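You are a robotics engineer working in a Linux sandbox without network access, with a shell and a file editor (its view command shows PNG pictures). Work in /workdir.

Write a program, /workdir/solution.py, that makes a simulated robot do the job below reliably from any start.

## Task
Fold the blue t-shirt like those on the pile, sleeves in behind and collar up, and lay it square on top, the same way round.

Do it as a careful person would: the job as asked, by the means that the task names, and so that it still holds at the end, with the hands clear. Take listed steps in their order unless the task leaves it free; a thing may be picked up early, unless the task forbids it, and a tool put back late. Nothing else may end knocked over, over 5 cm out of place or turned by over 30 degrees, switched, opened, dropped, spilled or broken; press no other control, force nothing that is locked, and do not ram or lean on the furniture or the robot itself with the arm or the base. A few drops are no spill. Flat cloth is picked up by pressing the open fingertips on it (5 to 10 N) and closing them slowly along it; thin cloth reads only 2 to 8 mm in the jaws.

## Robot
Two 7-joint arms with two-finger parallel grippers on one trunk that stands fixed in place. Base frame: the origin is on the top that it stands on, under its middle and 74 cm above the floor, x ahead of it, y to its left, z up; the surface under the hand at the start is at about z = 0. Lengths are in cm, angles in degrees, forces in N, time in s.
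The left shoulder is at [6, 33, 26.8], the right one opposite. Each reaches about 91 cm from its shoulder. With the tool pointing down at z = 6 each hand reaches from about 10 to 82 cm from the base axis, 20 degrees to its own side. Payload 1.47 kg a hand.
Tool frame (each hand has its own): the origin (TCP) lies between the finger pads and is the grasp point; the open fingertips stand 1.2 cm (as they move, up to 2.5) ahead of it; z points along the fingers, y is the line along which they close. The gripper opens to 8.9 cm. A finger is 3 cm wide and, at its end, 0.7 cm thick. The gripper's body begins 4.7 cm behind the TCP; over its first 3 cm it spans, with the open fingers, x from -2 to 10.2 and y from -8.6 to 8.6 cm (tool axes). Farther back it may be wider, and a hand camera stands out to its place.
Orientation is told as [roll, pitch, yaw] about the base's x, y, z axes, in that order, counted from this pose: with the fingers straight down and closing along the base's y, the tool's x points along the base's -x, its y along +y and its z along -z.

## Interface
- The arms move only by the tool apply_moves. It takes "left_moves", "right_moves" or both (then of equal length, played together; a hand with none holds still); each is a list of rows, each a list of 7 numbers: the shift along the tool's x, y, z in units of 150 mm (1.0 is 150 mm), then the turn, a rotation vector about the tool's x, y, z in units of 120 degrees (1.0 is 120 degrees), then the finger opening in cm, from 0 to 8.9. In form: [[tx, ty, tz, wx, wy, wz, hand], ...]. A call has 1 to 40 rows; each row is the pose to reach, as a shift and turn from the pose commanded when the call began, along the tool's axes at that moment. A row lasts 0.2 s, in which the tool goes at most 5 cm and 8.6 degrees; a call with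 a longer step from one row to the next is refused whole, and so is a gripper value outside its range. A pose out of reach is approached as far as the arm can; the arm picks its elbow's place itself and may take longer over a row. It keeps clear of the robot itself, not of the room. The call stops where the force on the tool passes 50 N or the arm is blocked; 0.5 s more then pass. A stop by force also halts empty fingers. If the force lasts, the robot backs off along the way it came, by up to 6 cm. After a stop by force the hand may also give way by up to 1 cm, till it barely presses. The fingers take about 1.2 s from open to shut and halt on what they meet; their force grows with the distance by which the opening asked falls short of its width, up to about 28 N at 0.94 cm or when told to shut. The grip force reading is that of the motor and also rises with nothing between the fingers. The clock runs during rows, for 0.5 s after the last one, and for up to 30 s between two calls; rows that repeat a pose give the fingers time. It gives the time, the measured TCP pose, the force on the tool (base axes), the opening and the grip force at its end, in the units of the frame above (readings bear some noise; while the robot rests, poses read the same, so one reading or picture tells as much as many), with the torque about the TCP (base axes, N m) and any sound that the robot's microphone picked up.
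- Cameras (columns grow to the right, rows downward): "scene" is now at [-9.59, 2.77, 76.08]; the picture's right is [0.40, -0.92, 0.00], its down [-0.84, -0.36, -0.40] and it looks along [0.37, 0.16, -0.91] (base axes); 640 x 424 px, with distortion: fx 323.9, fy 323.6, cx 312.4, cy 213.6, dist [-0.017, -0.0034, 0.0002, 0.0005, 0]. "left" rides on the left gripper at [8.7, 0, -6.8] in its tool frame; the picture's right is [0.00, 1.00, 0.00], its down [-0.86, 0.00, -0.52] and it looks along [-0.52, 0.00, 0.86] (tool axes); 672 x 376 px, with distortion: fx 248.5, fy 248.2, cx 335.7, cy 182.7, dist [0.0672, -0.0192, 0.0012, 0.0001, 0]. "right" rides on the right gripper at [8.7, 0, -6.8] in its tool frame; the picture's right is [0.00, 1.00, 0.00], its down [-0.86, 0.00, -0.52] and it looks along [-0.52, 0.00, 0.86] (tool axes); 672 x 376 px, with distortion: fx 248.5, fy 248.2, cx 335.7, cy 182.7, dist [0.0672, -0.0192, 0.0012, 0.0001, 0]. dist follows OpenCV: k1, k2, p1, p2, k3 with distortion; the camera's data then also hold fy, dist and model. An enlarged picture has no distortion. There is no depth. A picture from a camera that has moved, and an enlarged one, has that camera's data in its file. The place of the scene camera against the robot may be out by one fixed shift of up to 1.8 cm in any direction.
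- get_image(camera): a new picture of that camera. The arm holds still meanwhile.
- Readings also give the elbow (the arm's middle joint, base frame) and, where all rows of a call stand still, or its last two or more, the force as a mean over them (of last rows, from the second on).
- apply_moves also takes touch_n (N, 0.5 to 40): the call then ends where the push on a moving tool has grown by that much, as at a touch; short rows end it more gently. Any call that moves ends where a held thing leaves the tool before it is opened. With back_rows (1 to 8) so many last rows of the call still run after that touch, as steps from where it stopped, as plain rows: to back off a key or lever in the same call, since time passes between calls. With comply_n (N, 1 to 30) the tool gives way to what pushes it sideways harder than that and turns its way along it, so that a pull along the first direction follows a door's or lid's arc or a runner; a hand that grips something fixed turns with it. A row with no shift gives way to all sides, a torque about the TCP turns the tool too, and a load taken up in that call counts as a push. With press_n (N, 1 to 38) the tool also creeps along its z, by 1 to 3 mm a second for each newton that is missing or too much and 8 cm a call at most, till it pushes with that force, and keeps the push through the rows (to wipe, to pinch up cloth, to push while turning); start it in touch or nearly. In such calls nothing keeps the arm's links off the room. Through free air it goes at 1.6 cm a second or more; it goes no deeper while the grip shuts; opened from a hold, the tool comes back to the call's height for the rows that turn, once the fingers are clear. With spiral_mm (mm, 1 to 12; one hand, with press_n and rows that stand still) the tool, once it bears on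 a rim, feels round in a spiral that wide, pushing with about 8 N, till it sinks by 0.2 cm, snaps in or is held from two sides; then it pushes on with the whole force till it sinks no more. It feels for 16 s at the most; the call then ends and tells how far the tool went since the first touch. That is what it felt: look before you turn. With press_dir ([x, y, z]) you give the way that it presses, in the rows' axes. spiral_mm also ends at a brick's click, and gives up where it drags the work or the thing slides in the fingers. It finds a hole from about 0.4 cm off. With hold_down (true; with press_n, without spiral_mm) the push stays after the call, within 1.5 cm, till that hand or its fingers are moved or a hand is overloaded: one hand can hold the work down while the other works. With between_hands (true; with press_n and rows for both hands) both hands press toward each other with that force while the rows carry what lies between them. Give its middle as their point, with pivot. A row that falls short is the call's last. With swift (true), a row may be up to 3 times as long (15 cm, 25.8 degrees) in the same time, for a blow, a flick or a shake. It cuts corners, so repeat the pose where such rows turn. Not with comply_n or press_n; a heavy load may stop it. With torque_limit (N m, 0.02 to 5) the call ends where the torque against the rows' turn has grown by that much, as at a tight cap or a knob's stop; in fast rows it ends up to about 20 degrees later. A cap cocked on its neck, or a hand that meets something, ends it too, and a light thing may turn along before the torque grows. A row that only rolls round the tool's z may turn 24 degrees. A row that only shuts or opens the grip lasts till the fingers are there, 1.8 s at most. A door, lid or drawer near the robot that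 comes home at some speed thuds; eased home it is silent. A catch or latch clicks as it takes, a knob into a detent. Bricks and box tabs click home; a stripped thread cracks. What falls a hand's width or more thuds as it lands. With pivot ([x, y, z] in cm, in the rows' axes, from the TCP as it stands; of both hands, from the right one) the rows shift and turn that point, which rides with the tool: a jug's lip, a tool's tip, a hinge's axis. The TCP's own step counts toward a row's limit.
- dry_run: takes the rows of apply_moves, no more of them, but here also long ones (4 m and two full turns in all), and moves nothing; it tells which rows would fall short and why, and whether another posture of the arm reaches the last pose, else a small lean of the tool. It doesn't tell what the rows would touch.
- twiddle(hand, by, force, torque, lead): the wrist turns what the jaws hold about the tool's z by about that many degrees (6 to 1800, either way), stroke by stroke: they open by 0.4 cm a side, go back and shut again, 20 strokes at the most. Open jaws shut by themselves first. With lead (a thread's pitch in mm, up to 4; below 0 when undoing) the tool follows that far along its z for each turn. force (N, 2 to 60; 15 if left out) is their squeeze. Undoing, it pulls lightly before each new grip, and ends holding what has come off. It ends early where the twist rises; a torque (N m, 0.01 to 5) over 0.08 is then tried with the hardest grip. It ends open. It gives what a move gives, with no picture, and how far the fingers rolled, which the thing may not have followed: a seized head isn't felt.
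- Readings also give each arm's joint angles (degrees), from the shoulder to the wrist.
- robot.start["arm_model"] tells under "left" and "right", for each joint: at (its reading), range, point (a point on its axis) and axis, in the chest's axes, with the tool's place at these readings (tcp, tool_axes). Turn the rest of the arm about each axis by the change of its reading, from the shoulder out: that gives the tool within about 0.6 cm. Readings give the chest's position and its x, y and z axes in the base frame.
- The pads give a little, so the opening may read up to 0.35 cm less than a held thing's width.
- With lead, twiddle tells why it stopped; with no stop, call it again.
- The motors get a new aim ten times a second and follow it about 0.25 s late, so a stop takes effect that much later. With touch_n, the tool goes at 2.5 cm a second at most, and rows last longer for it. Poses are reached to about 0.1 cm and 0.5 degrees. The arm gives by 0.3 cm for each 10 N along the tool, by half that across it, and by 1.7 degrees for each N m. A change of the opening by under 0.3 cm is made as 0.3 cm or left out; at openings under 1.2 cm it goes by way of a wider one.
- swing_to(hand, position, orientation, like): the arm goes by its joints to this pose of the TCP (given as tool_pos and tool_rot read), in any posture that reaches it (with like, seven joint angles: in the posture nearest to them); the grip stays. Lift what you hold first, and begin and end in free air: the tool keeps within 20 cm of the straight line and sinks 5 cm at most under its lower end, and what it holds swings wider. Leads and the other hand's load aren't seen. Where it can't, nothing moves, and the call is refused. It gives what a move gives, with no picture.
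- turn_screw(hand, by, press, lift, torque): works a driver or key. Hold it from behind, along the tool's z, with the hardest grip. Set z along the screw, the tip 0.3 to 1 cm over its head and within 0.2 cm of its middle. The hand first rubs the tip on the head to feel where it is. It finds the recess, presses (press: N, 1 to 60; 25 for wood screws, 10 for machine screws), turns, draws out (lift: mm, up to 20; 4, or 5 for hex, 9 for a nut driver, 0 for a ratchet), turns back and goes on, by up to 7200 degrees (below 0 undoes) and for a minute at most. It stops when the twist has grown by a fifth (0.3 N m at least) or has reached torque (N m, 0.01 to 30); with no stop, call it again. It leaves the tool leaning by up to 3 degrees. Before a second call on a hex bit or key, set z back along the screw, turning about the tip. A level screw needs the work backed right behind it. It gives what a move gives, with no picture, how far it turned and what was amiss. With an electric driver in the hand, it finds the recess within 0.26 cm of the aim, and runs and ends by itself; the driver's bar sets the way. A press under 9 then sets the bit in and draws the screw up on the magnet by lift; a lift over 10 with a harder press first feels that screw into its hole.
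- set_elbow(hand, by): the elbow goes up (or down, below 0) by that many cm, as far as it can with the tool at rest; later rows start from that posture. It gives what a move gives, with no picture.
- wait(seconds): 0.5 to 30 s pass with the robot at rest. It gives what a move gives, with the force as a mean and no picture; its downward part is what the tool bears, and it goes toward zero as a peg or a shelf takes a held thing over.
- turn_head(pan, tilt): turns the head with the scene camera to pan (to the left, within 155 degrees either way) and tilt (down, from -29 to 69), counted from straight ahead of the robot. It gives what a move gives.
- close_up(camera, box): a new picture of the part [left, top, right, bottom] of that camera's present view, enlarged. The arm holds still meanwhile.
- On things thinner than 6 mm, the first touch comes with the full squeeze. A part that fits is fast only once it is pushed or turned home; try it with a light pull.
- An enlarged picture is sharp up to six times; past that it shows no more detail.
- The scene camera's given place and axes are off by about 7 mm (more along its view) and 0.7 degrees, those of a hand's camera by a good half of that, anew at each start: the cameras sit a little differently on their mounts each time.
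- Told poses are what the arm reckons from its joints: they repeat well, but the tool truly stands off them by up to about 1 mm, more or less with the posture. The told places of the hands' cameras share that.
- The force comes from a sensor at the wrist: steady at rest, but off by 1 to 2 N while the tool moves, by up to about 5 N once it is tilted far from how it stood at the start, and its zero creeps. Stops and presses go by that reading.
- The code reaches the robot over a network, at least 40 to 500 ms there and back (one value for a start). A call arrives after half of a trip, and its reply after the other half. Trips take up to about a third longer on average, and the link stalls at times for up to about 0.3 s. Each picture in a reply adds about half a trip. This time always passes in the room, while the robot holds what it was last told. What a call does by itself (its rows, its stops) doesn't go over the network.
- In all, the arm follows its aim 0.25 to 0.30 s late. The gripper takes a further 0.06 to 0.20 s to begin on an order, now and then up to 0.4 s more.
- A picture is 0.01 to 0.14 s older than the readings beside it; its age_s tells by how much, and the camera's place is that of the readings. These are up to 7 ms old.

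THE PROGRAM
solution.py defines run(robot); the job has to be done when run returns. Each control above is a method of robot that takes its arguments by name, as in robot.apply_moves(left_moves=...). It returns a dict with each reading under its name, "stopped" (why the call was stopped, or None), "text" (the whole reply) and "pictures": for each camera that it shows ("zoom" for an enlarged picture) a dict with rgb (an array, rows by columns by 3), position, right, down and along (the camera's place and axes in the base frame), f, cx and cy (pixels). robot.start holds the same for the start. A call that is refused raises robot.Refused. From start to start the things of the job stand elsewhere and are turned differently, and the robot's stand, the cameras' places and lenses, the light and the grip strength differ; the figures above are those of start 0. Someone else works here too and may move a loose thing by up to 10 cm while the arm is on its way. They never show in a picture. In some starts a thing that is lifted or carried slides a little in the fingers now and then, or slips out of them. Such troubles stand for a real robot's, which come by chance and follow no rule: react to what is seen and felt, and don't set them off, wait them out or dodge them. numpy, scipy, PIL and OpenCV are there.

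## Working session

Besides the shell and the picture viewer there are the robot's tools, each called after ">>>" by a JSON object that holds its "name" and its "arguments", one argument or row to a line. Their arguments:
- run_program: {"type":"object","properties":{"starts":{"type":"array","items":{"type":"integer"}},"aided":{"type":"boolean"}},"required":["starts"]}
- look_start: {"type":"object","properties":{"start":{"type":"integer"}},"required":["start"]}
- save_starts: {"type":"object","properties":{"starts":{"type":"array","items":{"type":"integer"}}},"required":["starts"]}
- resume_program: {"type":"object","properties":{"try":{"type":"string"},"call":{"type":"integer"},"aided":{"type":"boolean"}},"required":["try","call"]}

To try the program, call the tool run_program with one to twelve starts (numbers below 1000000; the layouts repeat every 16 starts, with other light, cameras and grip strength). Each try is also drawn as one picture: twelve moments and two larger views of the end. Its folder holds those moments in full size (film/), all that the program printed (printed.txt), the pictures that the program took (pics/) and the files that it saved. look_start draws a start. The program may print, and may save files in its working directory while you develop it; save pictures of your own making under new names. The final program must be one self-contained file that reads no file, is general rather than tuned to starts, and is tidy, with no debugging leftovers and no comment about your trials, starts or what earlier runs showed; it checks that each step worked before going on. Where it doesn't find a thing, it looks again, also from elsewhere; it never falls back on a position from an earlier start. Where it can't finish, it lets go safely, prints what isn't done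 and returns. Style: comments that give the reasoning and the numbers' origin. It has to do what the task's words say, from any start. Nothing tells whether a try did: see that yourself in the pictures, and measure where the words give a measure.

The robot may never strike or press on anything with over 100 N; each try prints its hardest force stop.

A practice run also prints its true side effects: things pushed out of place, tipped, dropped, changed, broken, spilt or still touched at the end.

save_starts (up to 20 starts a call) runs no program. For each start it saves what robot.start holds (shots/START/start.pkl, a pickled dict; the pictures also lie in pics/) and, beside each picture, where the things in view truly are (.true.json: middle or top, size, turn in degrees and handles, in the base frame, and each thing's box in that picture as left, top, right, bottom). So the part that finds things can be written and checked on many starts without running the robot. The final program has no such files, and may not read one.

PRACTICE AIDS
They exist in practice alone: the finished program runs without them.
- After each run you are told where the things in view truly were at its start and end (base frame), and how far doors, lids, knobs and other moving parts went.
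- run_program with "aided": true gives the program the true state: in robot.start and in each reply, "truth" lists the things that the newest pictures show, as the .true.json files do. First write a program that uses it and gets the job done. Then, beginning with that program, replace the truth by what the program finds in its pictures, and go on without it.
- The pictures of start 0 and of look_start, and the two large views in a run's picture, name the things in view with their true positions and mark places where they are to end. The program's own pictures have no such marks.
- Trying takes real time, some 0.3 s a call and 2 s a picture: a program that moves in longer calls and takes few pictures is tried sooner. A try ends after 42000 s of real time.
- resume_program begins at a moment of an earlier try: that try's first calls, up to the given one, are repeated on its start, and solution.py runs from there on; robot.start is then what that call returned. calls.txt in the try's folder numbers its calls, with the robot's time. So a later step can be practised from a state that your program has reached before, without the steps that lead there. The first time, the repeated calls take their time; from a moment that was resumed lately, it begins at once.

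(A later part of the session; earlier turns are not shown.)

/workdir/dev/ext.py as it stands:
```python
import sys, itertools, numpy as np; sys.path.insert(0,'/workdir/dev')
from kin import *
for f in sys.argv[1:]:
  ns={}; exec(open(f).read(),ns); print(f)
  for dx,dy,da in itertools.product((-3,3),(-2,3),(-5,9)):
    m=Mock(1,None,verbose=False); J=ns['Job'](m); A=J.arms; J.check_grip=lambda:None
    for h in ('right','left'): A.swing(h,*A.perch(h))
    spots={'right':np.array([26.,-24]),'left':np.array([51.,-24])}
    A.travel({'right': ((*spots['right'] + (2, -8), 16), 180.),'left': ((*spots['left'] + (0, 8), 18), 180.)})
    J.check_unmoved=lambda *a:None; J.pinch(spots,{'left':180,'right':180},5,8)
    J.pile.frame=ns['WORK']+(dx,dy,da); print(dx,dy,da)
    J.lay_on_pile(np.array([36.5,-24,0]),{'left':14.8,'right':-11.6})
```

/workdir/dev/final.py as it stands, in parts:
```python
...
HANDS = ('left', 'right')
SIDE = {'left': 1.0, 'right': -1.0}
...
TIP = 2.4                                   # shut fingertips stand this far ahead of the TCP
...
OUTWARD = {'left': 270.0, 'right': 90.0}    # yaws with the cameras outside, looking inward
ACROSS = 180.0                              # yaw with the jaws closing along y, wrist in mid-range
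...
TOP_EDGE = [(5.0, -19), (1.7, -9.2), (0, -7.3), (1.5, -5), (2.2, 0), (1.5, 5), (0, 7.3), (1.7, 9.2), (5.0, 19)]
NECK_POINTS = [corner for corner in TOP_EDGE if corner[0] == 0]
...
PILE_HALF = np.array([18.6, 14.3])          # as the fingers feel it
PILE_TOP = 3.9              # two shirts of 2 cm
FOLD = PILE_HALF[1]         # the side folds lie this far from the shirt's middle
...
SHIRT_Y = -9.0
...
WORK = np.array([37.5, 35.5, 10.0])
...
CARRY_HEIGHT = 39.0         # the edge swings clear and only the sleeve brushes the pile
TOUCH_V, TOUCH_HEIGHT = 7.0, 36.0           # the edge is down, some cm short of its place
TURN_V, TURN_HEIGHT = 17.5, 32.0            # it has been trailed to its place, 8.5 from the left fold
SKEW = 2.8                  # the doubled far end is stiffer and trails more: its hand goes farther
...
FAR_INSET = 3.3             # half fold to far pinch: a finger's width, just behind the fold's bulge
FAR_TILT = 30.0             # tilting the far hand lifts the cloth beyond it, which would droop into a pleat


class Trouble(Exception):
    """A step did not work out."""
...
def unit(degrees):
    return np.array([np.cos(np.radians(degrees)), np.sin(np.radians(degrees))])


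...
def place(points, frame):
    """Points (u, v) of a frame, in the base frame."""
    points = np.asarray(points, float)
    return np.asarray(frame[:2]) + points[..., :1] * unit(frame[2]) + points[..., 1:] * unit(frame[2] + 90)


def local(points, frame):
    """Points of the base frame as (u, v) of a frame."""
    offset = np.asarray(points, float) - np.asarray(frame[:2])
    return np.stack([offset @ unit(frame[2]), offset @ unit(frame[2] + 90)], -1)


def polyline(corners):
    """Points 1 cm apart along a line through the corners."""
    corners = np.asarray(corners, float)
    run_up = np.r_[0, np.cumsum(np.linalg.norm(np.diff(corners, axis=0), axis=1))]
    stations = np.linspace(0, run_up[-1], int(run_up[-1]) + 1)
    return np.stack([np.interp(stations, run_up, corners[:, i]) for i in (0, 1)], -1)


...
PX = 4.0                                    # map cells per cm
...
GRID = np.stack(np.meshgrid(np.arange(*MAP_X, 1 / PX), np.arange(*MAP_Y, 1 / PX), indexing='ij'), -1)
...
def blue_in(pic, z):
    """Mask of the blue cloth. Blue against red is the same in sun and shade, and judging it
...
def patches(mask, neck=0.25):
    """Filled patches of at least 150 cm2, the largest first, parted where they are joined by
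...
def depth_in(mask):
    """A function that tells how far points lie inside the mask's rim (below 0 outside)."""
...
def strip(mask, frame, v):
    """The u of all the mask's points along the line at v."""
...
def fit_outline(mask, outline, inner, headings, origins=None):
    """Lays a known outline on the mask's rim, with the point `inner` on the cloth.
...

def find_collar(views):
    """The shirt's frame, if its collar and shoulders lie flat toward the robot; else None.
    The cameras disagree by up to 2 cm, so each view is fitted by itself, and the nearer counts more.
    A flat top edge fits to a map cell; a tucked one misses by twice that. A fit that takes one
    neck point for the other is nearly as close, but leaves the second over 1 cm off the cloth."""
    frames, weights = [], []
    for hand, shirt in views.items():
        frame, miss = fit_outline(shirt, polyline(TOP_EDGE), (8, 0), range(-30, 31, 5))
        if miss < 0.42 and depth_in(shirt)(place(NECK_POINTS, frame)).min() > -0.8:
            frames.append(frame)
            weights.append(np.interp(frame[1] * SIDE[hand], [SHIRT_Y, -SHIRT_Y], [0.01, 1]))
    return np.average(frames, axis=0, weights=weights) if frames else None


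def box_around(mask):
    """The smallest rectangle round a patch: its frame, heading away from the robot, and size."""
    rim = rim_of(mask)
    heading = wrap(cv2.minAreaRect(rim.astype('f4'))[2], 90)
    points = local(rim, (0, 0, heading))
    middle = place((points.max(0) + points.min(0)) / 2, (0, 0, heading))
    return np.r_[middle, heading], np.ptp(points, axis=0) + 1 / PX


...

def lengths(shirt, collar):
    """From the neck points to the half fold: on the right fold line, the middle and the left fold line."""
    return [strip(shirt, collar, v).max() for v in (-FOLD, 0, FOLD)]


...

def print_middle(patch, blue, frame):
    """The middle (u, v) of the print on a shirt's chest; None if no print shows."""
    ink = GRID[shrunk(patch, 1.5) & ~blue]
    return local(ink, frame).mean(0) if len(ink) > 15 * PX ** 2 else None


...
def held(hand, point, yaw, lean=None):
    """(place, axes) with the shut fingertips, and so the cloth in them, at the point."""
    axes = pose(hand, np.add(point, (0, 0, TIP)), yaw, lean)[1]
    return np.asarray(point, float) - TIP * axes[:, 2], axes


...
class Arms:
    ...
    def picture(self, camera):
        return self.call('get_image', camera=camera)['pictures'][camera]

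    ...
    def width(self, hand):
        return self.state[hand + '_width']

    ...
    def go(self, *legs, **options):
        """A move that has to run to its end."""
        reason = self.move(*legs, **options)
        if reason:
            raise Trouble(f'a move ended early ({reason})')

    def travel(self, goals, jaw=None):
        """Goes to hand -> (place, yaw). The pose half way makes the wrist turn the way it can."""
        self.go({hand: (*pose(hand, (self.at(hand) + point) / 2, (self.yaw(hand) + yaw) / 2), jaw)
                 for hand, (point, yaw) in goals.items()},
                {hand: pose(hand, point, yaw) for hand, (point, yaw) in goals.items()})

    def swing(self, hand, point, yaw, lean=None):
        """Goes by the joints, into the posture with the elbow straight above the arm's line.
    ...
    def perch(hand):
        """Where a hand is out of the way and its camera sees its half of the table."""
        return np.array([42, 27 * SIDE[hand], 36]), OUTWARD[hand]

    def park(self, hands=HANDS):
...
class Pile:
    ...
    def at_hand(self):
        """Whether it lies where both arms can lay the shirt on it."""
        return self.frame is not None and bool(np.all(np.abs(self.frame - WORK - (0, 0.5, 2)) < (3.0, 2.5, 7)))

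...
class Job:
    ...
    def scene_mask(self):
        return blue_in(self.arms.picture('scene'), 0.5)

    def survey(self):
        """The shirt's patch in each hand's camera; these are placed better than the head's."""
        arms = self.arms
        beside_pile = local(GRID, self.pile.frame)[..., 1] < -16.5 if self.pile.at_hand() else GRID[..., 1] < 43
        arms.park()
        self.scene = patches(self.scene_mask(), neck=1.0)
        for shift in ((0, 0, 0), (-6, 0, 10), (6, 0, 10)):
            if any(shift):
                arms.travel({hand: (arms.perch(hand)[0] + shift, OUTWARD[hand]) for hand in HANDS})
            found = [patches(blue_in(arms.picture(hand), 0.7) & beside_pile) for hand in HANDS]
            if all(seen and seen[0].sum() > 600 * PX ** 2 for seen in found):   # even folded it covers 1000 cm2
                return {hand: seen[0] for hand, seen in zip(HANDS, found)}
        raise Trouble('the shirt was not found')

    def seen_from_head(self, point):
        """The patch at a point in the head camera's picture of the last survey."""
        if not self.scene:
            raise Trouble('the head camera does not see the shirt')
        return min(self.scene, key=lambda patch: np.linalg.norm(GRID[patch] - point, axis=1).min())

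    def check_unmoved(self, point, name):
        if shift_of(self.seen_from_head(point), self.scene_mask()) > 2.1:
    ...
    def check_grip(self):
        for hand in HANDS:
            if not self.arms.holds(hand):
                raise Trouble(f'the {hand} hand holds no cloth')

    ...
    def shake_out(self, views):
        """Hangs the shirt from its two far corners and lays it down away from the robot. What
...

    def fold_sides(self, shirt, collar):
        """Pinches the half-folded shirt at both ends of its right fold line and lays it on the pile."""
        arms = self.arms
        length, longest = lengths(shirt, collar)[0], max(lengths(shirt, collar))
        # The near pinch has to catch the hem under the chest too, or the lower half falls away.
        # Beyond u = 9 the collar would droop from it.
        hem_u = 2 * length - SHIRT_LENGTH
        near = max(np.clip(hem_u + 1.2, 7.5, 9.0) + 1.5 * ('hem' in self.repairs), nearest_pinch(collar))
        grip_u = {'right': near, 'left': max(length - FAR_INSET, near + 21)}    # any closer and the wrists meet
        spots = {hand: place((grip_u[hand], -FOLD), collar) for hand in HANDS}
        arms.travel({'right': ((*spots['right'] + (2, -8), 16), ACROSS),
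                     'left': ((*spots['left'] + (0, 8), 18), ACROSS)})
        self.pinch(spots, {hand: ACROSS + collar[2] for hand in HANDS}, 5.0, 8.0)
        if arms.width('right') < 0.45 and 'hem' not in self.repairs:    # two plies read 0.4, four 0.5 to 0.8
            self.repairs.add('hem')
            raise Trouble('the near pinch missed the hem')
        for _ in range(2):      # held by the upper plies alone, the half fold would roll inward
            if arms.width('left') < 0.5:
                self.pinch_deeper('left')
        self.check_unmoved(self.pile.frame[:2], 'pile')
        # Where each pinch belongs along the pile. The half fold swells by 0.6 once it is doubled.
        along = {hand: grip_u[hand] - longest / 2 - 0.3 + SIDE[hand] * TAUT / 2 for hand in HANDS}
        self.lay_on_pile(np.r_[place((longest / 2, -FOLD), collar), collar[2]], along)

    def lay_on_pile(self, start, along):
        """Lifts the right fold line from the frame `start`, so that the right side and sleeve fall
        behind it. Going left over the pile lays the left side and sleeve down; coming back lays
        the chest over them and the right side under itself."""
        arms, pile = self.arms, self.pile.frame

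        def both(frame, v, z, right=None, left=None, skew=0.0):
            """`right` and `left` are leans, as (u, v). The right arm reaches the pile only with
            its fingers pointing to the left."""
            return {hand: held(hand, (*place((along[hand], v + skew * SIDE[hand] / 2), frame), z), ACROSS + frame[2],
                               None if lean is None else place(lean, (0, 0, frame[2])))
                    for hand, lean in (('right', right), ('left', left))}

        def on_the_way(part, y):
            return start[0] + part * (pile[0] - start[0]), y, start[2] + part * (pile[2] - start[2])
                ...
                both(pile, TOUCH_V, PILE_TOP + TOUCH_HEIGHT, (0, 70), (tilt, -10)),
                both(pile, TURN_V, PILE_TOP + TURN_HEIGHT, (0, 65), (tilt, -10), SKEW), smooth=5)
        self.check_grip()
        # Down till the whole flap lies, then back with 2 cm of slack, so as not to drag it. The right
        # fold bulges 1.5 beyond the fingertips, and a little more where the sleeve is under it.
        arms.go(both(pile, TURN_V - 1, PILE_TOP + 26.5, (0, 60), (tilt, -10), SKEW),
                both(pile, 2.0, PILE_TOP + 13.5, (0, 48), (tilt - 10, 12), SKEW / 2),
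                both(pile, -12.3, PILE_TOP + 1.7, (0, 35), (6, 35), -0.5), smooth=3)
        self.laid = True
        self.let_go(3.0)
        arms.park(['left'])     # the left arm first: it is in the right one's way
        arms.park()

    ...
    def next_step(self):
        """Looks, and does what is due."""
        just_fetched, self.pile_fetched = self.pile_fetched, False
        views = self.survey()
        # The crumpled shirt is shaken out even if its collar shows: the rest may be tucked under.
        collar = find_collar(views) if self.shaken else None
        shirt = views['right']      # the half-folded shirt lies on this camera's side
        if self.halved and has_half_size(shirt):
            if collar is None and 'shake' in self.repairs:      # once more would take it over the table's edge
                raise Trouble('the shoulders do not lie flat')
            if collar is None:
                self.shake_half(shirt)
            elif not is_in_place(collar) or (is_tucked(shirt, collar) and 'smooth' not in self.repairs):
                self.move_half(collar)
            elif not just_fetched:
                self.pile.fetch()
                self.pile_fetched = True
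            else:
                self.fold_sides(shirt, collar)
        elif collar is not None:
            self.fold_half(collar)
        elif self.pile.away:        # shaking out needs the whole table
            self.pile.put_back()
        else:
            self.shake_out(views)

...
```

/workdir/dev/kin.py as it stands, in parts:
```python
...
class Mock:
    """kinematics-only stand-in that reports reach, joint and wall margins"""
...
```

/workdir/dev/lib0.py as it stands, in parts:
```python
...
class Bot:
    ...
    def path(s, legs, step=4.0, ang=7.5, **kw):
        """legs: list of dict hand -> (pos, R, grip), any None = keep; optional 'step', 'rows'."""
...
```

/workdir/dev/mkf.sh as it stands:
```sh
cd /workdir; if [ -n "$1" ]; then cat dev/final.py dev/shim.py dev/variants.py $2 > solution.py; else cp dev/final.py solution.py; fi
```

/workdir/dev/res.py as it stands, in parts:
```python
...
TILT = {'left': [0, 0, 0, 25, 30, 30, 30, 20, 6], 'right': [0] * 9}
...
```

```bash
cd /workdir && python3 - <<'E'
s=open('dev/final.py').read()
def rep(a,b):
    global s
    assert s.count(a)==1,a
    s=s.replace(a,b)
def cut(a,b,new):
    global s
    i=s.index(a); j=s.index(b,i); s=s[:i]+new+s[j:]
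rep("""FAR_TILT = 30.0             # tilting the far hand lifts the cloth beyond it, which would droop into a pleat
""","""TILT = {'left': 30.0, 'right': 20.0}        # lifts the cloth beyond each pinch, which would droop into a pleat
""")
cut("def find_collar(views):","def box_around(mask):",'''class Sighting:
    """The shirt's patch in each hand's camera. `collar` is the shirt's frame, if its collar and
    shoulders lie flat toward the robot; else None."""

    def __init__(self, views):
        self.views, self.fits, self.collar = views, {}, None
        # A flat top edge fits to a map cell; a tucked one misses by twice that. A fit that takes one
        # neck point for the other is nearly as close, but leaves the second over 1 cm off the cloth.
        for hand, shirt in views.items():
            frame, miss = fit_outline(shirt, polyline(TOP_EDGE), (8, 0), range(-30, 31, 5))
            if miss < 0.42 and depth_in(shirt)(place(NECK_POINTS, frame)).min() > -0.8:
                self.fits[hand] = frame
        if self.fits:       # the cameras disagree by up to 2 cm, and the nearer counts more
            weights = [np.interp(frame[1] * SIDE[hand], [SHIRT_Y, -SHIRT_Y], [0.01, 1])
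                       for hand, frame in self.fits.items()]
            self.collar = np.average(list(self.fits.values()), axis=0, weights=weights)

    def lengths(self):
        """From the neck points to the half fold: on the right fold line, the middle and the left
        fold line. Each camera's scale is out by about 1 %, so both count; the left one is the
        farther and loses 0.4 to blur."""
        return np.mean([[strip(self.views[hand], frame, v).max() + 0.4 * (hand == 'left') for v in (-FOLD, 0, FOLD)]
                        for hand, frame in self.fits.items()], axis=0)

    def is_tucked(self):
        """Whether it is too short. The side folds add 1 cm, and then it has to be within 2.5 of the pile."""
        return self.lengths().mean() < 2 * PILE_HALF[0] - 3.5


''')
cut("def lengths(shirt, collar):","def print_middle(","")
cut("    def survey(self):","    def seen_from_head(",'''    def survey(self):
        """Looks at the shirt with the hands' cameras; these are placed better than the head's. If
        it does not show, or its collar is missing, perhaps behind a finger, they look again from higher up."""
        arms, first = self.arms, None
        beside_pile = local(GRID, self.pile.frame)[..., 1] < -16.5 if self.pile.at_hand() else GRID[..., 1] < 43
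        arms.park()
        self.scene = patches(self.scene_mask(), neck=1.0)
        for shift in ((0, 0, 0), (-5, 0, 10), (5, 0, 10)):
            if any(shift):
                arms.travel({hand: (arms.perch(hand)[0] + shift, OUTWARD[hand]) for hand in HANDS})
            found = [patches(blue_in(arms.picture(hand), 0.7) & beside_pile) for hand in HANDS]
            if all(seen and seen[0].sum() > 600 * PX ** 2 for seen in found):   # even folded it covers 1000 cm2
                sighting = Sighting({hand: seen[0] for hand, seen in zip(HANDS, found)})
                if sighting.collar is not None or not self.shaken:
                    return sighting
                first = first or sighting
        if first is None:
            raise Trouble('the shirt was not found')
        return first

''')
rep('''    def fold_sides(self, shirt, collar):''','''    def fold_sides(self, collar, lengths):''')
rep("length, longest = lengths(shirt, collar)[0], max(lengths(shirt, collar))","length, longest = lengths[0], max(lengths)")
rep("""        for _ in range(2):      # held by the upper plies alone, the half fold would roll inward
            if arms.width('left') < 0.5:""","""        for _ in range(2):      # held by the upper plies alone, the half fold would roll inward
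            if arms.width('left') < 0.55:""")
rep("# two plies read 0.4, four 0.5 to 0.8","# two plies read 0.4, four about 0.65")
cut("        def both(frame, v, z, right=None","        self.laid = True",'''        # Tilting draws the left elbow back. If the pile lies near, less of it keeps the elbow off the wall.
        room = np.interp(place((along['left'], TURN_V), pile)[0], [42, 47], [0.6, 1])

        def both(frame, v, z, leans=(None, None), tilt=0.0, skew=0.0):
            """`leans` are the hands' leans to the left: only so does the right arm reach the pile.
            `tilt` is the part of TILT by which each is then turned about the line across the shirt."""
            across, leg = unit(frame[2] + 90), {}
            for hand, lean in zip(HANDS, leans):
                tips = np.r_[place((along[hand], v + skew * SIDE[hand] / 2), frame), z]
                turn = Rotation.from_rotvec(np.r_[across, 0] * -SIDE[hand] * TILT[hand] * tilt * room, degrees=True)
                axes = turn.as_matrix() @ held(hand, tips, ACROSS + frame[2], None if lean is None else lean * across)[1]
                leg[hand] = (tips - TIP * axes[:, 2], axes)
            return leg

        def on_the_way(part, y):
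            return start[0] + part * (pile[0] - start[0]), y, start[2] + part * (pile[2] - start[2])

        high = PILE_TOP + CARRY_HEIGHT
        arms.go(both(on_the_way(0.1, start[1] + 11), 0, 14), both(on_the_way(0.4, start[1] + 23), 0, 30, (None, 25)),
                both(on_the_way(0.8, 10), 0, high, (None, 55)), both(pile, -9, high + 1, (0, 70), 0.85),
                both(pile, TOUCH_V, PILE_TOP + TOUCH_HEIGHT, (-10, 70), 1),
                both(pile, TURN_V, PILE_TOP + TURN_HEIGHT, (-10, 65), 1, SKEW), smooth=5)
        self.check_grip()
        # Down till the whole flap lies, then back with 2 cm of slack, so as not to drag it. The right
        # fold bulges 1.5 beyond the fingertips, and a little more where the sleeve is under it.
        arms.go(both(pile, TURN_V - 1, PILE_TOP + 26.5, (-10, 60), 1, SKEW),
                both(pile, 2.0, PILE_TOP + 13.5, (12, 48), 0.65, SKEW / 2),
                both(pile, -12.3, PILE_TOP + 1.7, (35, 35), 0.2, -0.5), smooth=3)
''')
rep("""        arms, pile = self.arms, self.pile.frame

        # Tilting""","""        arms, pile = self.arms, self.pile.frame
        # Tilting""")
rep("""        views = self.survey()
        # The crumpled shirt is shaken out even if its collar shows: the rest may be tucked under.
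        collar = find_collar(views) if self.shaken else None
        shirt = views['right']      # the half-folded shirt lies on this camera's side
""","""        sighting = self.survey()
        # The crumpled shirt is shaken out even if its collar shows: the rest may be tucked under.
        collar = sighting.collar if self.shaken else None
        shirt = sighting.views['right']     # the half-folded shirt lies on this camera's side
""")
rep("(is_tucked(shirt, collar) and","(sighting.is_tucked() and")
rep("self.fold_sides(shirt, collar)","self.fold_sides(collar, sighting.lengths())")
rep("self.shake_out(views)","self.shake_out(sighting.views)")
open('dev/final.py','w').write(s)
E
awk 'length>120' dev/final.py; python3 dev/ext.py dev/final.py; sh dev/mkf.sh; python3 dev/replay.py 1 runs/038_start109; rm -f log.txt; python3 - <<'E'
import sys; sys.path.insert(0,'/workdir/dev')
from kin import *
ns={}; exec(open('/workdir/dev/final.py').read(),ns)
m=Mock(1,None,verbose=True); A=ns['Arms'](m)
for h in ('right','left'): A.swing(h,*A.perch(h))
for sh in ((-5,0,10),(5,0,10)): A.travel({h:(A.perch(h)[0]+sh,ns['OUTWARD'][h]) for h in ns['HANDS']})
E
sed -n 25,40p runs/052_start167/calls.txt
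```

```text
                axes = turn.as_matrix() @ held(hand, tips, ACROSS + frame[2], None if lean is None else lean * across)[1]
dev/final.py
-3 -2 -5
-3 -2 9
-3 3 -5
-3 3 9
3 -2 -5
3 -2 9
3 3 -5
   mock call 9 right err=60 ang=116 ex=11 ey=26 j4=16 j4m=-2 j6=147 j7=98 j5=34 gap=17 [12.  4. -6.] REACH
   mock call 10 right err=5 ang=3 ex=16 ey=20 j4=20 j4m=-2 j6=147 j7=75 j5=26 gap=25 [16.  6. -5.] REACH
   mock call 12 right err=24 ang=113 ex=11 ey=21 j4=0 j4m=-2 j6=178 j7=79 j5=61 gap=24 [ 44. -27.  17.] REACH J6
3 3 9
[] sim 134
   mock call 3 left err=0 ang=0 ex=-2 ey=34 j4=114 j4m=102 j6=103 j7=101 j5=0 gap=54 [37. 27. 46.]
   mock call 3 right err=0 ang=0 ex=-2 ey=-28 j4=114 j4m=102 j6=103 j7=101 j5=0 gap=54 [ 37. -27.  46.]
   mock call 4 left err=0 ang=0 ex=1 ey=34 j4=99 j4m=86 j6=102 j7=100 j5=0 gap=54 [47. 27. 46.]
   mock call 4 right err=0 ang=0 ex=1 ey=-28 j4=99 j4m=86 j6=102 j7=100 j5=0 gap=54 [ 47. -27.  46.]
25 57.7 s apply_moves
26 57.8 s get_image
27 61.5 s apply_moves
28 63.5 s apply_moves
29 66.7 s apply_moves
30 66.8 s get_image
31 66.9 s get_image
32 67.1 s get_image
33 70.4 s apply_moves
34 70.5 s get_image
35 71.6 s apply_moves
36 73.4 s apply_moves
37 79.0 s apply_moves
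38 83.2 s apply_moves
39 85.8 s wait
40 90.2 s apply_moves
```

```bash
cd /workdir && python3 - <<'E'
s=open('dev/final.py').read()
def rep(a,b):
    global s
    assert s.count(a)==1,a
    s=s.replace(a,b)
rep("np.abs(self.frame - WORK - (0, 0.5, 2)) < (3.0, 2.5, 7)","np.abs(self.frame - WORK - (0, 0.2, 2.5)) < (3, 2, 5.5)")
rep("""                turn = Rotation.from_rotvec(np.r_[across, 0] * -SIDE[hand] * TILT[hand] * tilt * room, degrees=True)
                axes = turn.as_matrix() @ held(hand, tips, ACROSS + frame[2], None if lean is None else lean * across)[1]
""","""                axes = held(hand, tips, ACROSS + frame[2], None if lean is None else lean * across)[1]
                turn = -SIDE[hand] * TILT[hand] * tilt * room
                axes = Rotation.from_rotvec(turn * np.r_[across, 0], degrees=True).as_matrix() @ axes
""")
open('dev/final.py','w').write(s)
E
sed -i 's/(-3,3),(-2,3),(-5,9)/(-3,3),(-1.8,2.2),(-3,8)/' dev/ext.py; awk 'length>120' dev/final.py; python3 dev/ext.py dev/final.py; sh dev/mkf.sh; python3 dev/replay.py 1 runs/038_start109 v | tail -32 | head -14; rm -f log.txt; cp dev/final.py dev/final_055.py; md5sum solution.py
```

```text
dev/final.py
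-3 -1.8 -3
-3 -1.8 8
-3 2.2 -3
-3 2.2 8
3 -1.8 -3
3 -1.8 8
3 2.2 -3
3 2.2 8
   mock call 20 right err=0 ang=0 ex=-2 ey=-28 j4=149 j4m=117 j6=85 j7=97 j5=3 gap=40 [ 42. -27.  36.]
   mock call 23 left err=0 ang=0 ex=13 ey=67 j4=119 j4m=117 j6=52 j7=137 j5=2 gap=66 [36. 73. 10.]
   mock call 24 left err=0 ang=0 ex=15 ey=67 j4=121 j4m=120 j6=41 j7=138 j5=3 gap=66 [36. 73.  2.]
   mock call 25 left err=0 ang=0 ex=12 ey=66 j4=153 j4m=124 j6=34 j7=137 j5=4 gap=66 [36. 51.  2.]
   mock call 26 left err=0 ang=0 ex=13 ey=50 j4=151 j4m=151 j6=24 j7=119 j5=3 gap=66 [35. 54.  2.]
   mock call 27 left err=0 ang=0 ex=3 ey=50 j4=151 j4m=144 j6=53 j7=118 j5=3 gap=62 [35. 54. 17.]
   mock call 30 left err=0 ang=0 ex=-0 ey=42 j4=116 j4m=101 j6=99 j7=95 j5=15 gap=54 [42. 27. 36.]
   mock call 32 left err=0 ang=0 ex=2 ey=34 j4=117 j4m=70 j6=82 j7=97 j5=12 gap=23 [ 53. -17.  18.]
   mock call 32 right err=0 ang=0 ex=-3 ey=-28 j4=148 j4m=120 j6=84 j7=89 j5=4 gap=23 [ 30. -33.  16.]
   mock call 33 left err=0 ang=0 ex=23 ey=16 j4=65 j4m=47 j6=65 j7=62 j5=21 gap=17 [ 53. -25.  10.]
   mock call 33 right err=0 ang=0 ex=-4 ey=-27 j4=166 j4m=155 j6=68 j7=17 j5=3 gap=17 [ 28. -25.  10.]
   mock call 34 left err=0 ang=0 ex=23 ey=11 j4=50 j4m=49 j6=61 j7=63 j5=21 gap=17 [ 53. -25.   4.]
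   mock call 34 right err=0 ang=0 ex=-1 ey=-27 j4=169 j4m=168 j6=45 j7=17 j5=4 gap=17 [ 28. -25.   4.]
   mock call 35 left err=0 ang=0 ex=24 ey=10 j4=50 j4m=50 j6=58 j7=63 j5=21 gap=17 [ 53. -25.   4.]
cad8a7dc6b38bbbf872f8825dae70f00  solution.py
```

>>> {"name": "run_program", "arguments": {
  "starts": [167,171,178,179,180,181,182,183,184,185,186,187],
  "aided": false
}}

```text
start 167: the program ran to its end; ended at 194 s after 91 calls; force stops 0; side effects: none; picture: runs/055_start167/film.png
truly, at the start (base frame, cm): blue t-shirt middle [32.0, 0.4, 0.8], its own corners (two of the hem, then the upper outer ends) [[50.0, -18.6, 1.6], [45.0, 17.1, 1.6], [15.6, 25.6, 0.3], [24.3, -14.4, 0.9]], the middle of its top edge [14.2, -5.9, 0.6], 55% lying open
truly, at the end (base frame, cm): blue t-shirt middle [31.2, 58.8, 5.0], its own corners (two of the hem, then the upper outer ends) [[19.7, 50.8, 5.8], [21.8, 62.4, 4.5], [21.3, 55.8, 4.0], [27.0, 63.9, 5.5]], the middle of its top edge [13.0, 63.6, 4.1], 30% lying open
The shirt lies folded on the pile.

start 171: the program ran to its end; ended at 201 s after 92 calls; force stops 0; side effects: none; picture: runs/055_start171/film.png
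truly, at the start (base frame, cm): blue t-shirt middle [33.7, 19.1, 0.8], its own corners (two of the hem, then the upper outer ends) [[49.0, -2.1, 1.6], [48.8, 33.9, 1.6], [20.8, 46.3, 0.3], [24.1, 5.5, 0.9]], the middle of its top edge [15.2, 15.3, 0.6], 55% lying open; folded blue t-shirt middle [27.4, 75.0, 2.9], turned 75.0 degrees
truly, at the end (base frame, cm): blue t-shirt middle [29.0, 75.4, 5.1], its own corners (two of the hem, then the upper outer ends) [[16.9, 73.5, 5.5], [19.2, 80.3, 4.5], [18.0, 71.8, 4.0], [25.4, 81.1, 5.6]], the middle of its top edge [10.8, 78.6, 4.1], 30% lying open
The shirt lies folded on the pile.

start 178: the program ran to its end; ended at 202 s after 91 calls; force stops 0; side effects: none; picture: runs/055_start178/film.png
truly, at the start (base frame, cm): blue t-shirt middle [31.8, 4.5, 0.8], its own corners (two of the hem, then the upper outer ends) [[49.5, -14.8, 1.6], [45.1, 21.0, 1.6], [15.7, 30.0, 0.3], [23.8, -10.1, 0.9]], the middle of its top edge [13.8, -1.4, 0.6], 55% lying open; folded blue t-shirt middle [23.0, 59.2, 2.9], turned 85.0 degrees; folded blue t-shirt middle [21.3, 59.6, 0.9], turned 83.0 degrees
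truly, at the end (base frame, cm): blue t-shirt middle [24.0, 58.5, 5.0], its own corners (two of the hem, then the upper outer ends) [[13.8, 49.4, 4.7], [12.4, 60.2, 4.4], [15.3, 52.2, 4.0], [18.8, 62.4, 4.8]], the middle of its top edge [5.6, 59.6, 4.1], 29% lying open
The shirt lies folded on the pile.

start 179: the program ran to its end; ended at 160 s after 75 calls; force stops 0; side effects: none; picture: runs/055_start179/film.png
truly, at the start (base frame, cm): blue t-shirt middle [30.1, -3.5, 0.8], its own corners (two of the hem, then the upper outer ends) [[51.4, -18.8, 1.6], [39.8, 15.4, 1.6], [9.2, 18.2, 0.3], [25.3, -19.4, 0.9]], the middle of its top edge [13.7, -13.0, 0.6], 55% lying open
truly, at the end (base frame, cm): blue t-shirt middle [38.2, 56.3, 5.0], its own corners (two of the hem, then the upper outer ends) [[27.7, 47.1, 5.1], [28.6, 54.7, 4.4], [30.5, 48.9, 4.0], [33.2, 59.0, 5.6]], the middle of its top edge [19.8, 57.9, 4.1], 28% lying open; folded blue t-shirt middle [36.1, 56.4, 2.9], turned 86.0 degrees
The shirt lies folded on the pile.

start 180: the program ran to its end; ended at 162 s after 75 calls; force stops 0; side effects: none; picture: runs/055_start180/film.png
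truly, at the start (base frame, cm): blue t-shirt middle [33.6, 11.5, 0.8], its own corners (two of the hem, then the upper outer ends) [[52.2, -6.9, 1.6], [46.1, 28.6, 1.6], [16.4, 36.3, 0.3], [26.3, -3.4, 0.9]], the middle of its top edge [15.9, 4.8, 0.6], 55% lying open; folded blue t-shirt middle [31.3, 64.1, 2.9], turned 95.0 degrees; folded blue t-shirt middle [29.8, 63.0, 0.9], turned 93.0 degrees
truly, at the end (base frame, cm): blue t-shirt middle [33.5, 64.6, 5.0], its own corners (two of the hem, then the upper outer ends) [[26.0, 54.2, 5.2], [24.1, 64.2, 4.8], [27.2, 56.6, 4.0], [25.8, 66.9, 4.9]], the middle of its top edge [14.2, 63.6, 4.1], 30% lying open
The shirt lies folded on the pile.

start 181: the program ran to its end; ended at 170 s after 75 calls; force stops 0; side effects: none; picture: runs/055_start181/film.png
truly, at the start (base frame, cm): blue t-shirt middle [33.3, 12.5, 0.8], its own corners (two of the hem, then the upper outer ends) [[50.9, -6.8, 1.6], [46.6, 28.9, 1.6], [17.3, 38.1, 0.3], [25.2, -2.1, 0.9]], the middle of its top edge [15.3, 6.6, 0.6], 55% lying open; folded blue t-shirt middle [31.6, 62.3, 2.9], turned 85.0 degrees; folded blue t-shirt middle [29.9, 62.6, 0.9], turned 82.0 degrees
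truly, at the end (base frame, cm): blue t-shirt middle [34.1, 62.5, 5.0], its own corners (two of the hem, then the upper outer ends) [[21.9, 54.9, 4.5], [24.5, 62.2, 4.4], [26.3, 55.9, 4.0], [27.9, 67.1, 4.9]], the middle of its top edge [15.1, 64.4, 4.1], 30% lying open
The shirt lies folded on the pile.

start 182: the program ran to its end; ended at 156 s after 74 calls; force stops 0; side effects: none; picture: runs/055_start182/film.png
truly, at the start (base frame, cm): blue t-shirt middle [35.1, 8.6, 0.8], its own corners (two of the hem, then the upper outer ends) [[53.8, -9.8, 1.6], [47.5, 25.7, 1.6], [17.8, 33.2, 0.3], [27.9, -6.5, 0.9]], the middle of its top edge [17.5, 1.7, 0.6], 55% lying open; folded blue t-shirt middle [38.4, 62.0, 2.9], turned 94.0 degrees; folded blue t-shirt middle [36.9, 61.2, 0.9], turned 91.0 degrees
truly, at the end (base frame, cm): blue t-shirt middle [40.1, 62.3, 5.2], its own corners (two of the hem, then the upper outer ends) [[29.2, 52.4, 4.5], [31.5, 61.2, 4.5], [33.1, 54.7, 4.1], [33.1, 65.5, 5.9]], the middle of its top edge [21.0, 61.2, 4.1], 29% lying open
The shirt lies folded on the pile.

start 183: the program ran to its end; ended at 197 s after 91 calls; force stops 0; side effects: none; picture: runs/055_start183/film.png
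truly, at the start (base frame, cm): blue t-shirt middle [32.0, 0.4, 0.8], its own corners (two of the hem, then the upper outer ends) [[50.0, -18.6, 1.6], [45.0, 17.1, 1.6], [15.6, 25.6, 0.3], [24.3, -14.4, 0.9]], the middle of its top edge [14.2, -5.9, 0.6], 55% lying open; folded blue t-shirt middle [29.6, 58.9, 2.9], turned 74.0 degrees; folded blue t-shirt middle [28.1, 58.2, 0.9], turned 72.0 degrees
truly, at the end (base frame, cm): blue t-shirt middle [30.7, 58.9, 5.0], its own corners (two of the hem, then the upper outer ends) [[20.6, 55.0, 5.4], [19.7, 64.7, 4.4], [20.9, 54.7, 4.0], [26.2, 64.0, 5.2]], the middle of its top edge [12.9, 63.6, 4.1], 29% lying open
The shirt lies folded on the pile.

start 184: the program ran to its end; ended at 194 s after 94 calls; force stops 0; side effects: none; picture: runs/055_start184/film.png
truly, at the start (base frame, cm): blue t-shirt middle [31.7, -3.1, 0.8], its own corners (two of the hem, then the upper outer ends) [[46.4, -24.8, 1.6], [47.3, 11.2, 1.6], [19.6, 24.4, 0.3], [21.7, -16.5, 0.9]], the middle of its top edge [13.1, -6.4, 0.6], 55% lying open
truly, at the end (base frame, cm): blue t-shirt middle [25.1, 59.0, 5.1], its own corners (two of the hem, then the upper outer ends) [[14.3, 47.8, 4.1], [15.4, 56.9, 4.5], [19.7, 49.9, 4.0], [18.9, 61.0, 5.6]], the middle of its top edge [7.4, 53.2, 4.1], 30% lying open
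The shirt lies folded on the pile.

start 185: the program ran to its end; ended at 170 s after 77 calls; force stops 0; side effects: none; picture: runs/055_start185/film.png
truly, at the start (base frame, cm): blue t-shirt middle [28.1, -3.6, 0.8], its own corners (two of the hem, then the upper outer ends) [[47.2, -21.6, 1.6], [40.2, 13.8, 1.6], [10.4, 20.7, 0.3], [21.2, -18.7, 0.9]], the middle of its top edge [10.6, -10.8, 0.6], 55% lying open
truly, at the end (base frame, cm): blue t-shirt middle [37.1, 57.7, 5.1], its own corners (two of the hem, then the upper outer ends) [[25.6, 49.3, 5.9], [27.7, 57.9, 4.4], [30.5, 52.1, 4.1], [37.8, 46.7, 4.6]], the middle of its top edge [18.2, 56.2, 4.1], 30% lying open
The shirt lies folded on the pile.

start 186: the program ran to its end; ended at 201 s after 91 calls; force stops 0; side effects: none; picture: runs/055_start186/film.png
truly, at the start (base frame, cm): blue t-shirt middle [27.5, -4.9, 0.8], its own corners (two of the hem, then the upper outer ends) [[47.8, -21.4, 1.6], [38.3, 13.4, 1.6], [7.9, 18.0, 0.3], [21.7, -20.5, 0.9]], the middle of its top edge [10.6, -13.4, 0.6], 55% lying open
truly, at the end (base frame, cm): blue t-shirt middle [29.0, 56.5, 5.0], its own corners (two of the hem, then the upper outer ends) [[17.3, 50.2, 5.0], [14.3, 58.6, 4.5], [20.1, 49.8, 4.0], [23.6, 60.9, 4.9]], the middle of its top edge [11.0, 55.6, 4.1], 28% lying open
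The shirt lies folded on the pile.

start 187: the program ran to its end; ended at 225 s after 93 calls; force stops 0; side effects: none; picture: runs/055_start187/film.png
truly, at the start (base frame, cm): blue t-shirt middle [33.7, 19.1, 0.8], its own corners (two of the hem, then the upper outer ends) [[49.0, -2.1, 1.6], [48.8, 33.9, 1.6], [20.8, 46.3, 0.3], [24.1, 5.5, 0.9]], the middle of its top edge [15.2, 15.3, 0.6], 55% lying open
truly, at the end (base frame, cm): blue t-shirt middle [28.8, 74.4, 5.1], its own corners (two of the hem, then the upper outer ends) [[16.8, 69.1, 4.6], [19.4, 79.8, 4.5], [20.1, 69.5, 4.0], [23.3, 79.7, 5.6]], the middle of its top edge [10.4, 79.1, 4.1], 30% lying open
The shirt lies folded on the pile.
```

```bash
cd /workdir; rm -f /tmp/m.png /tmp/e.png; python3 dev/eu.py 055; for s in 167 171 184 185 187; do echo $s $(ls runs/055_start$s/pics | grep png | sed 's/.png//' | tr '\n' ' '); done
```

```text
      left n/m/f | right n/m/f | far l/m/r | neck l/r
167 [ 13.9  13.7  13.2 -14.4 -13.9 -14.2  18.2  17.1  16.6 -18.3 -18.1] LxW 35.4 x 27.8 over 0.1 short 2.0 | end 35.2 x 27.7
171 [ 13.4  13.5  12.9 -13.9 -13.6 -14.1  17.4  17.4  17.6 -18.4 -18.1] LxW 35.7 x 27.1 over -0.2 short 1.4 | end 35.7 x 27.1
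178 [ 13.8  13.8  13.3 -14.1 -13.8 -13.6  17.5  17.1  16.8 -17.9 -18.2] LxW 35.2 x 27.5 over -0.2 short 1.8 | end 35.3 x 27.6
179 [ 13.7  13.6  13.4 -14.2 -14.1 -13.9  19.3  17.9  16.9 -17.9 -17.4] LxW 35.7 x 27.6 over 0.7 short 1.7 | end 35.7 x 27.7
180 [ 13.5  13.8  13.6 -14.1 -14.2 -14.2  18.9  18.8  18.3 -17.6 -17.5] LxW 36.2 x 27.8 over 0.3 short 1.1 | end 36.3 x 27.8
181 [ 13.3  13.4  13.5 -13.9 -13.7 -13.5  18.7  17.8  17.5 -18.2 -17.6] LxW 35.9 x 27.1 over 0.1 short 1.1 | end 36.0 x 27.2
182 [ 14.1  13.9  13.3 -14.9 -14.2 -14.5  20.4  19.6  18.1 -18.4 -18.2] LxW 37.6 x 28.3 over 1.8 short 1.0 | end 37.5 x 28.3
183 [ 14.5  14.3  13.3 -14.2 -13.7 -14.1  17.7  17.3  17.2 -18.4 -18.4] LxW 35.8 x 28.0 over 0.2 short 1.4 | end 35.6 x 27.8
184 [ 18.3  18.2  17.8 -10.1  -9.4  -9.9  18.6  18.1  17.9 -17.8 -17.4] LxW 35.8 x 27.9 over 4.0 short 4.9 | end 35.6 x 27.9
185 [ 14.5  14.6  14.4 -13.8 -13.6 -14.7  20.1  18.7  17.8 -18.1 -18.3] LxW 37.0 x 28.6 over 1.5 short 0.8 | end 37.0 x 28.6
186 [ 13.7  13.2  12.6 -14.2 -14.1 -14.6  16.9  17.1  16.9 -18.2 -18.4] LxW 35.3 x 27.4 over 0.3 short 1.7 | end 35.5 x 27.3
187 [ 14.2  13.9  13.7 -14.3 -13.7 -13.8  18.9  18.3  18.2 -18.5 -18.3] LxW 36.9 x 27.9 over 0.3 short 0.6 | end 36.8 x 28.0
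mean [ 14.2  14.2  13.8 -13.8 -13.5 -13.8  18.6  17.9  17.5 -18.1 -18.0] 
sd   [1.3 1.3 1.3 1.2 1.3 1.2 1.0 0.8 0.6 0.3 0.4] 
bare [ 14.2  13.8  13.5 -14.3 -14.2 -14.0  17.7  17.8  17.3 -17.3 -17.3]
167 000_left 000_right 000_scene 006_scene 007_left 008_right 010_scene 020_scene 021_left 022_right 024_scene 034_scene 039_scene 040_left 041_right 043_left 054_left 065_left 068_left 072_scene 073_left 074_right 077_scene 081_scene 092_left 102_left 112_left
171 000_left 000_right 000_scene 005_scene 006_left 007_right 009_scene 018_scene 019_left 020_right 022_scene 032_scene 037_scene 038_left 039_right 041_left 043_left 054_left 066_left 068_left 072_scene 073_left 074_right 077_scene 081_scene 091_left 101_left 110_left
184 000_left 000_right 000_scene 006_scene 007_left 008_right 010_scene 019_scene 020_left 021_right 023_scene 033_scene 038_scene 039_left 040_right 042_left 053_left 064_left 066_left 070_scene 071_left 072_right 075_scene 083_scene 094_left 104_left 113_left
185 000_left 000_right 000_scene 006_scene 007_left 008_right 010_scene 019_scene 020_left 021_right 023_scene 033_scene 038_scene 039_left 040_right 042_left 053_left 055_left 059_scene 060_left 061_right 065_scene 074_scene 084_left 094_left
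187 000_left 000_right 000_scene 006_scene 007_left 008_right 010_scene 019_scene 020_left 021_right 023_scene 033_scene 038_scene 039_left 040_right 042_left 045_left 056_left 067_left 069_left 073_scene 074_left 075_right 078_scene 082_scene 093_left 103_left 112_left
```

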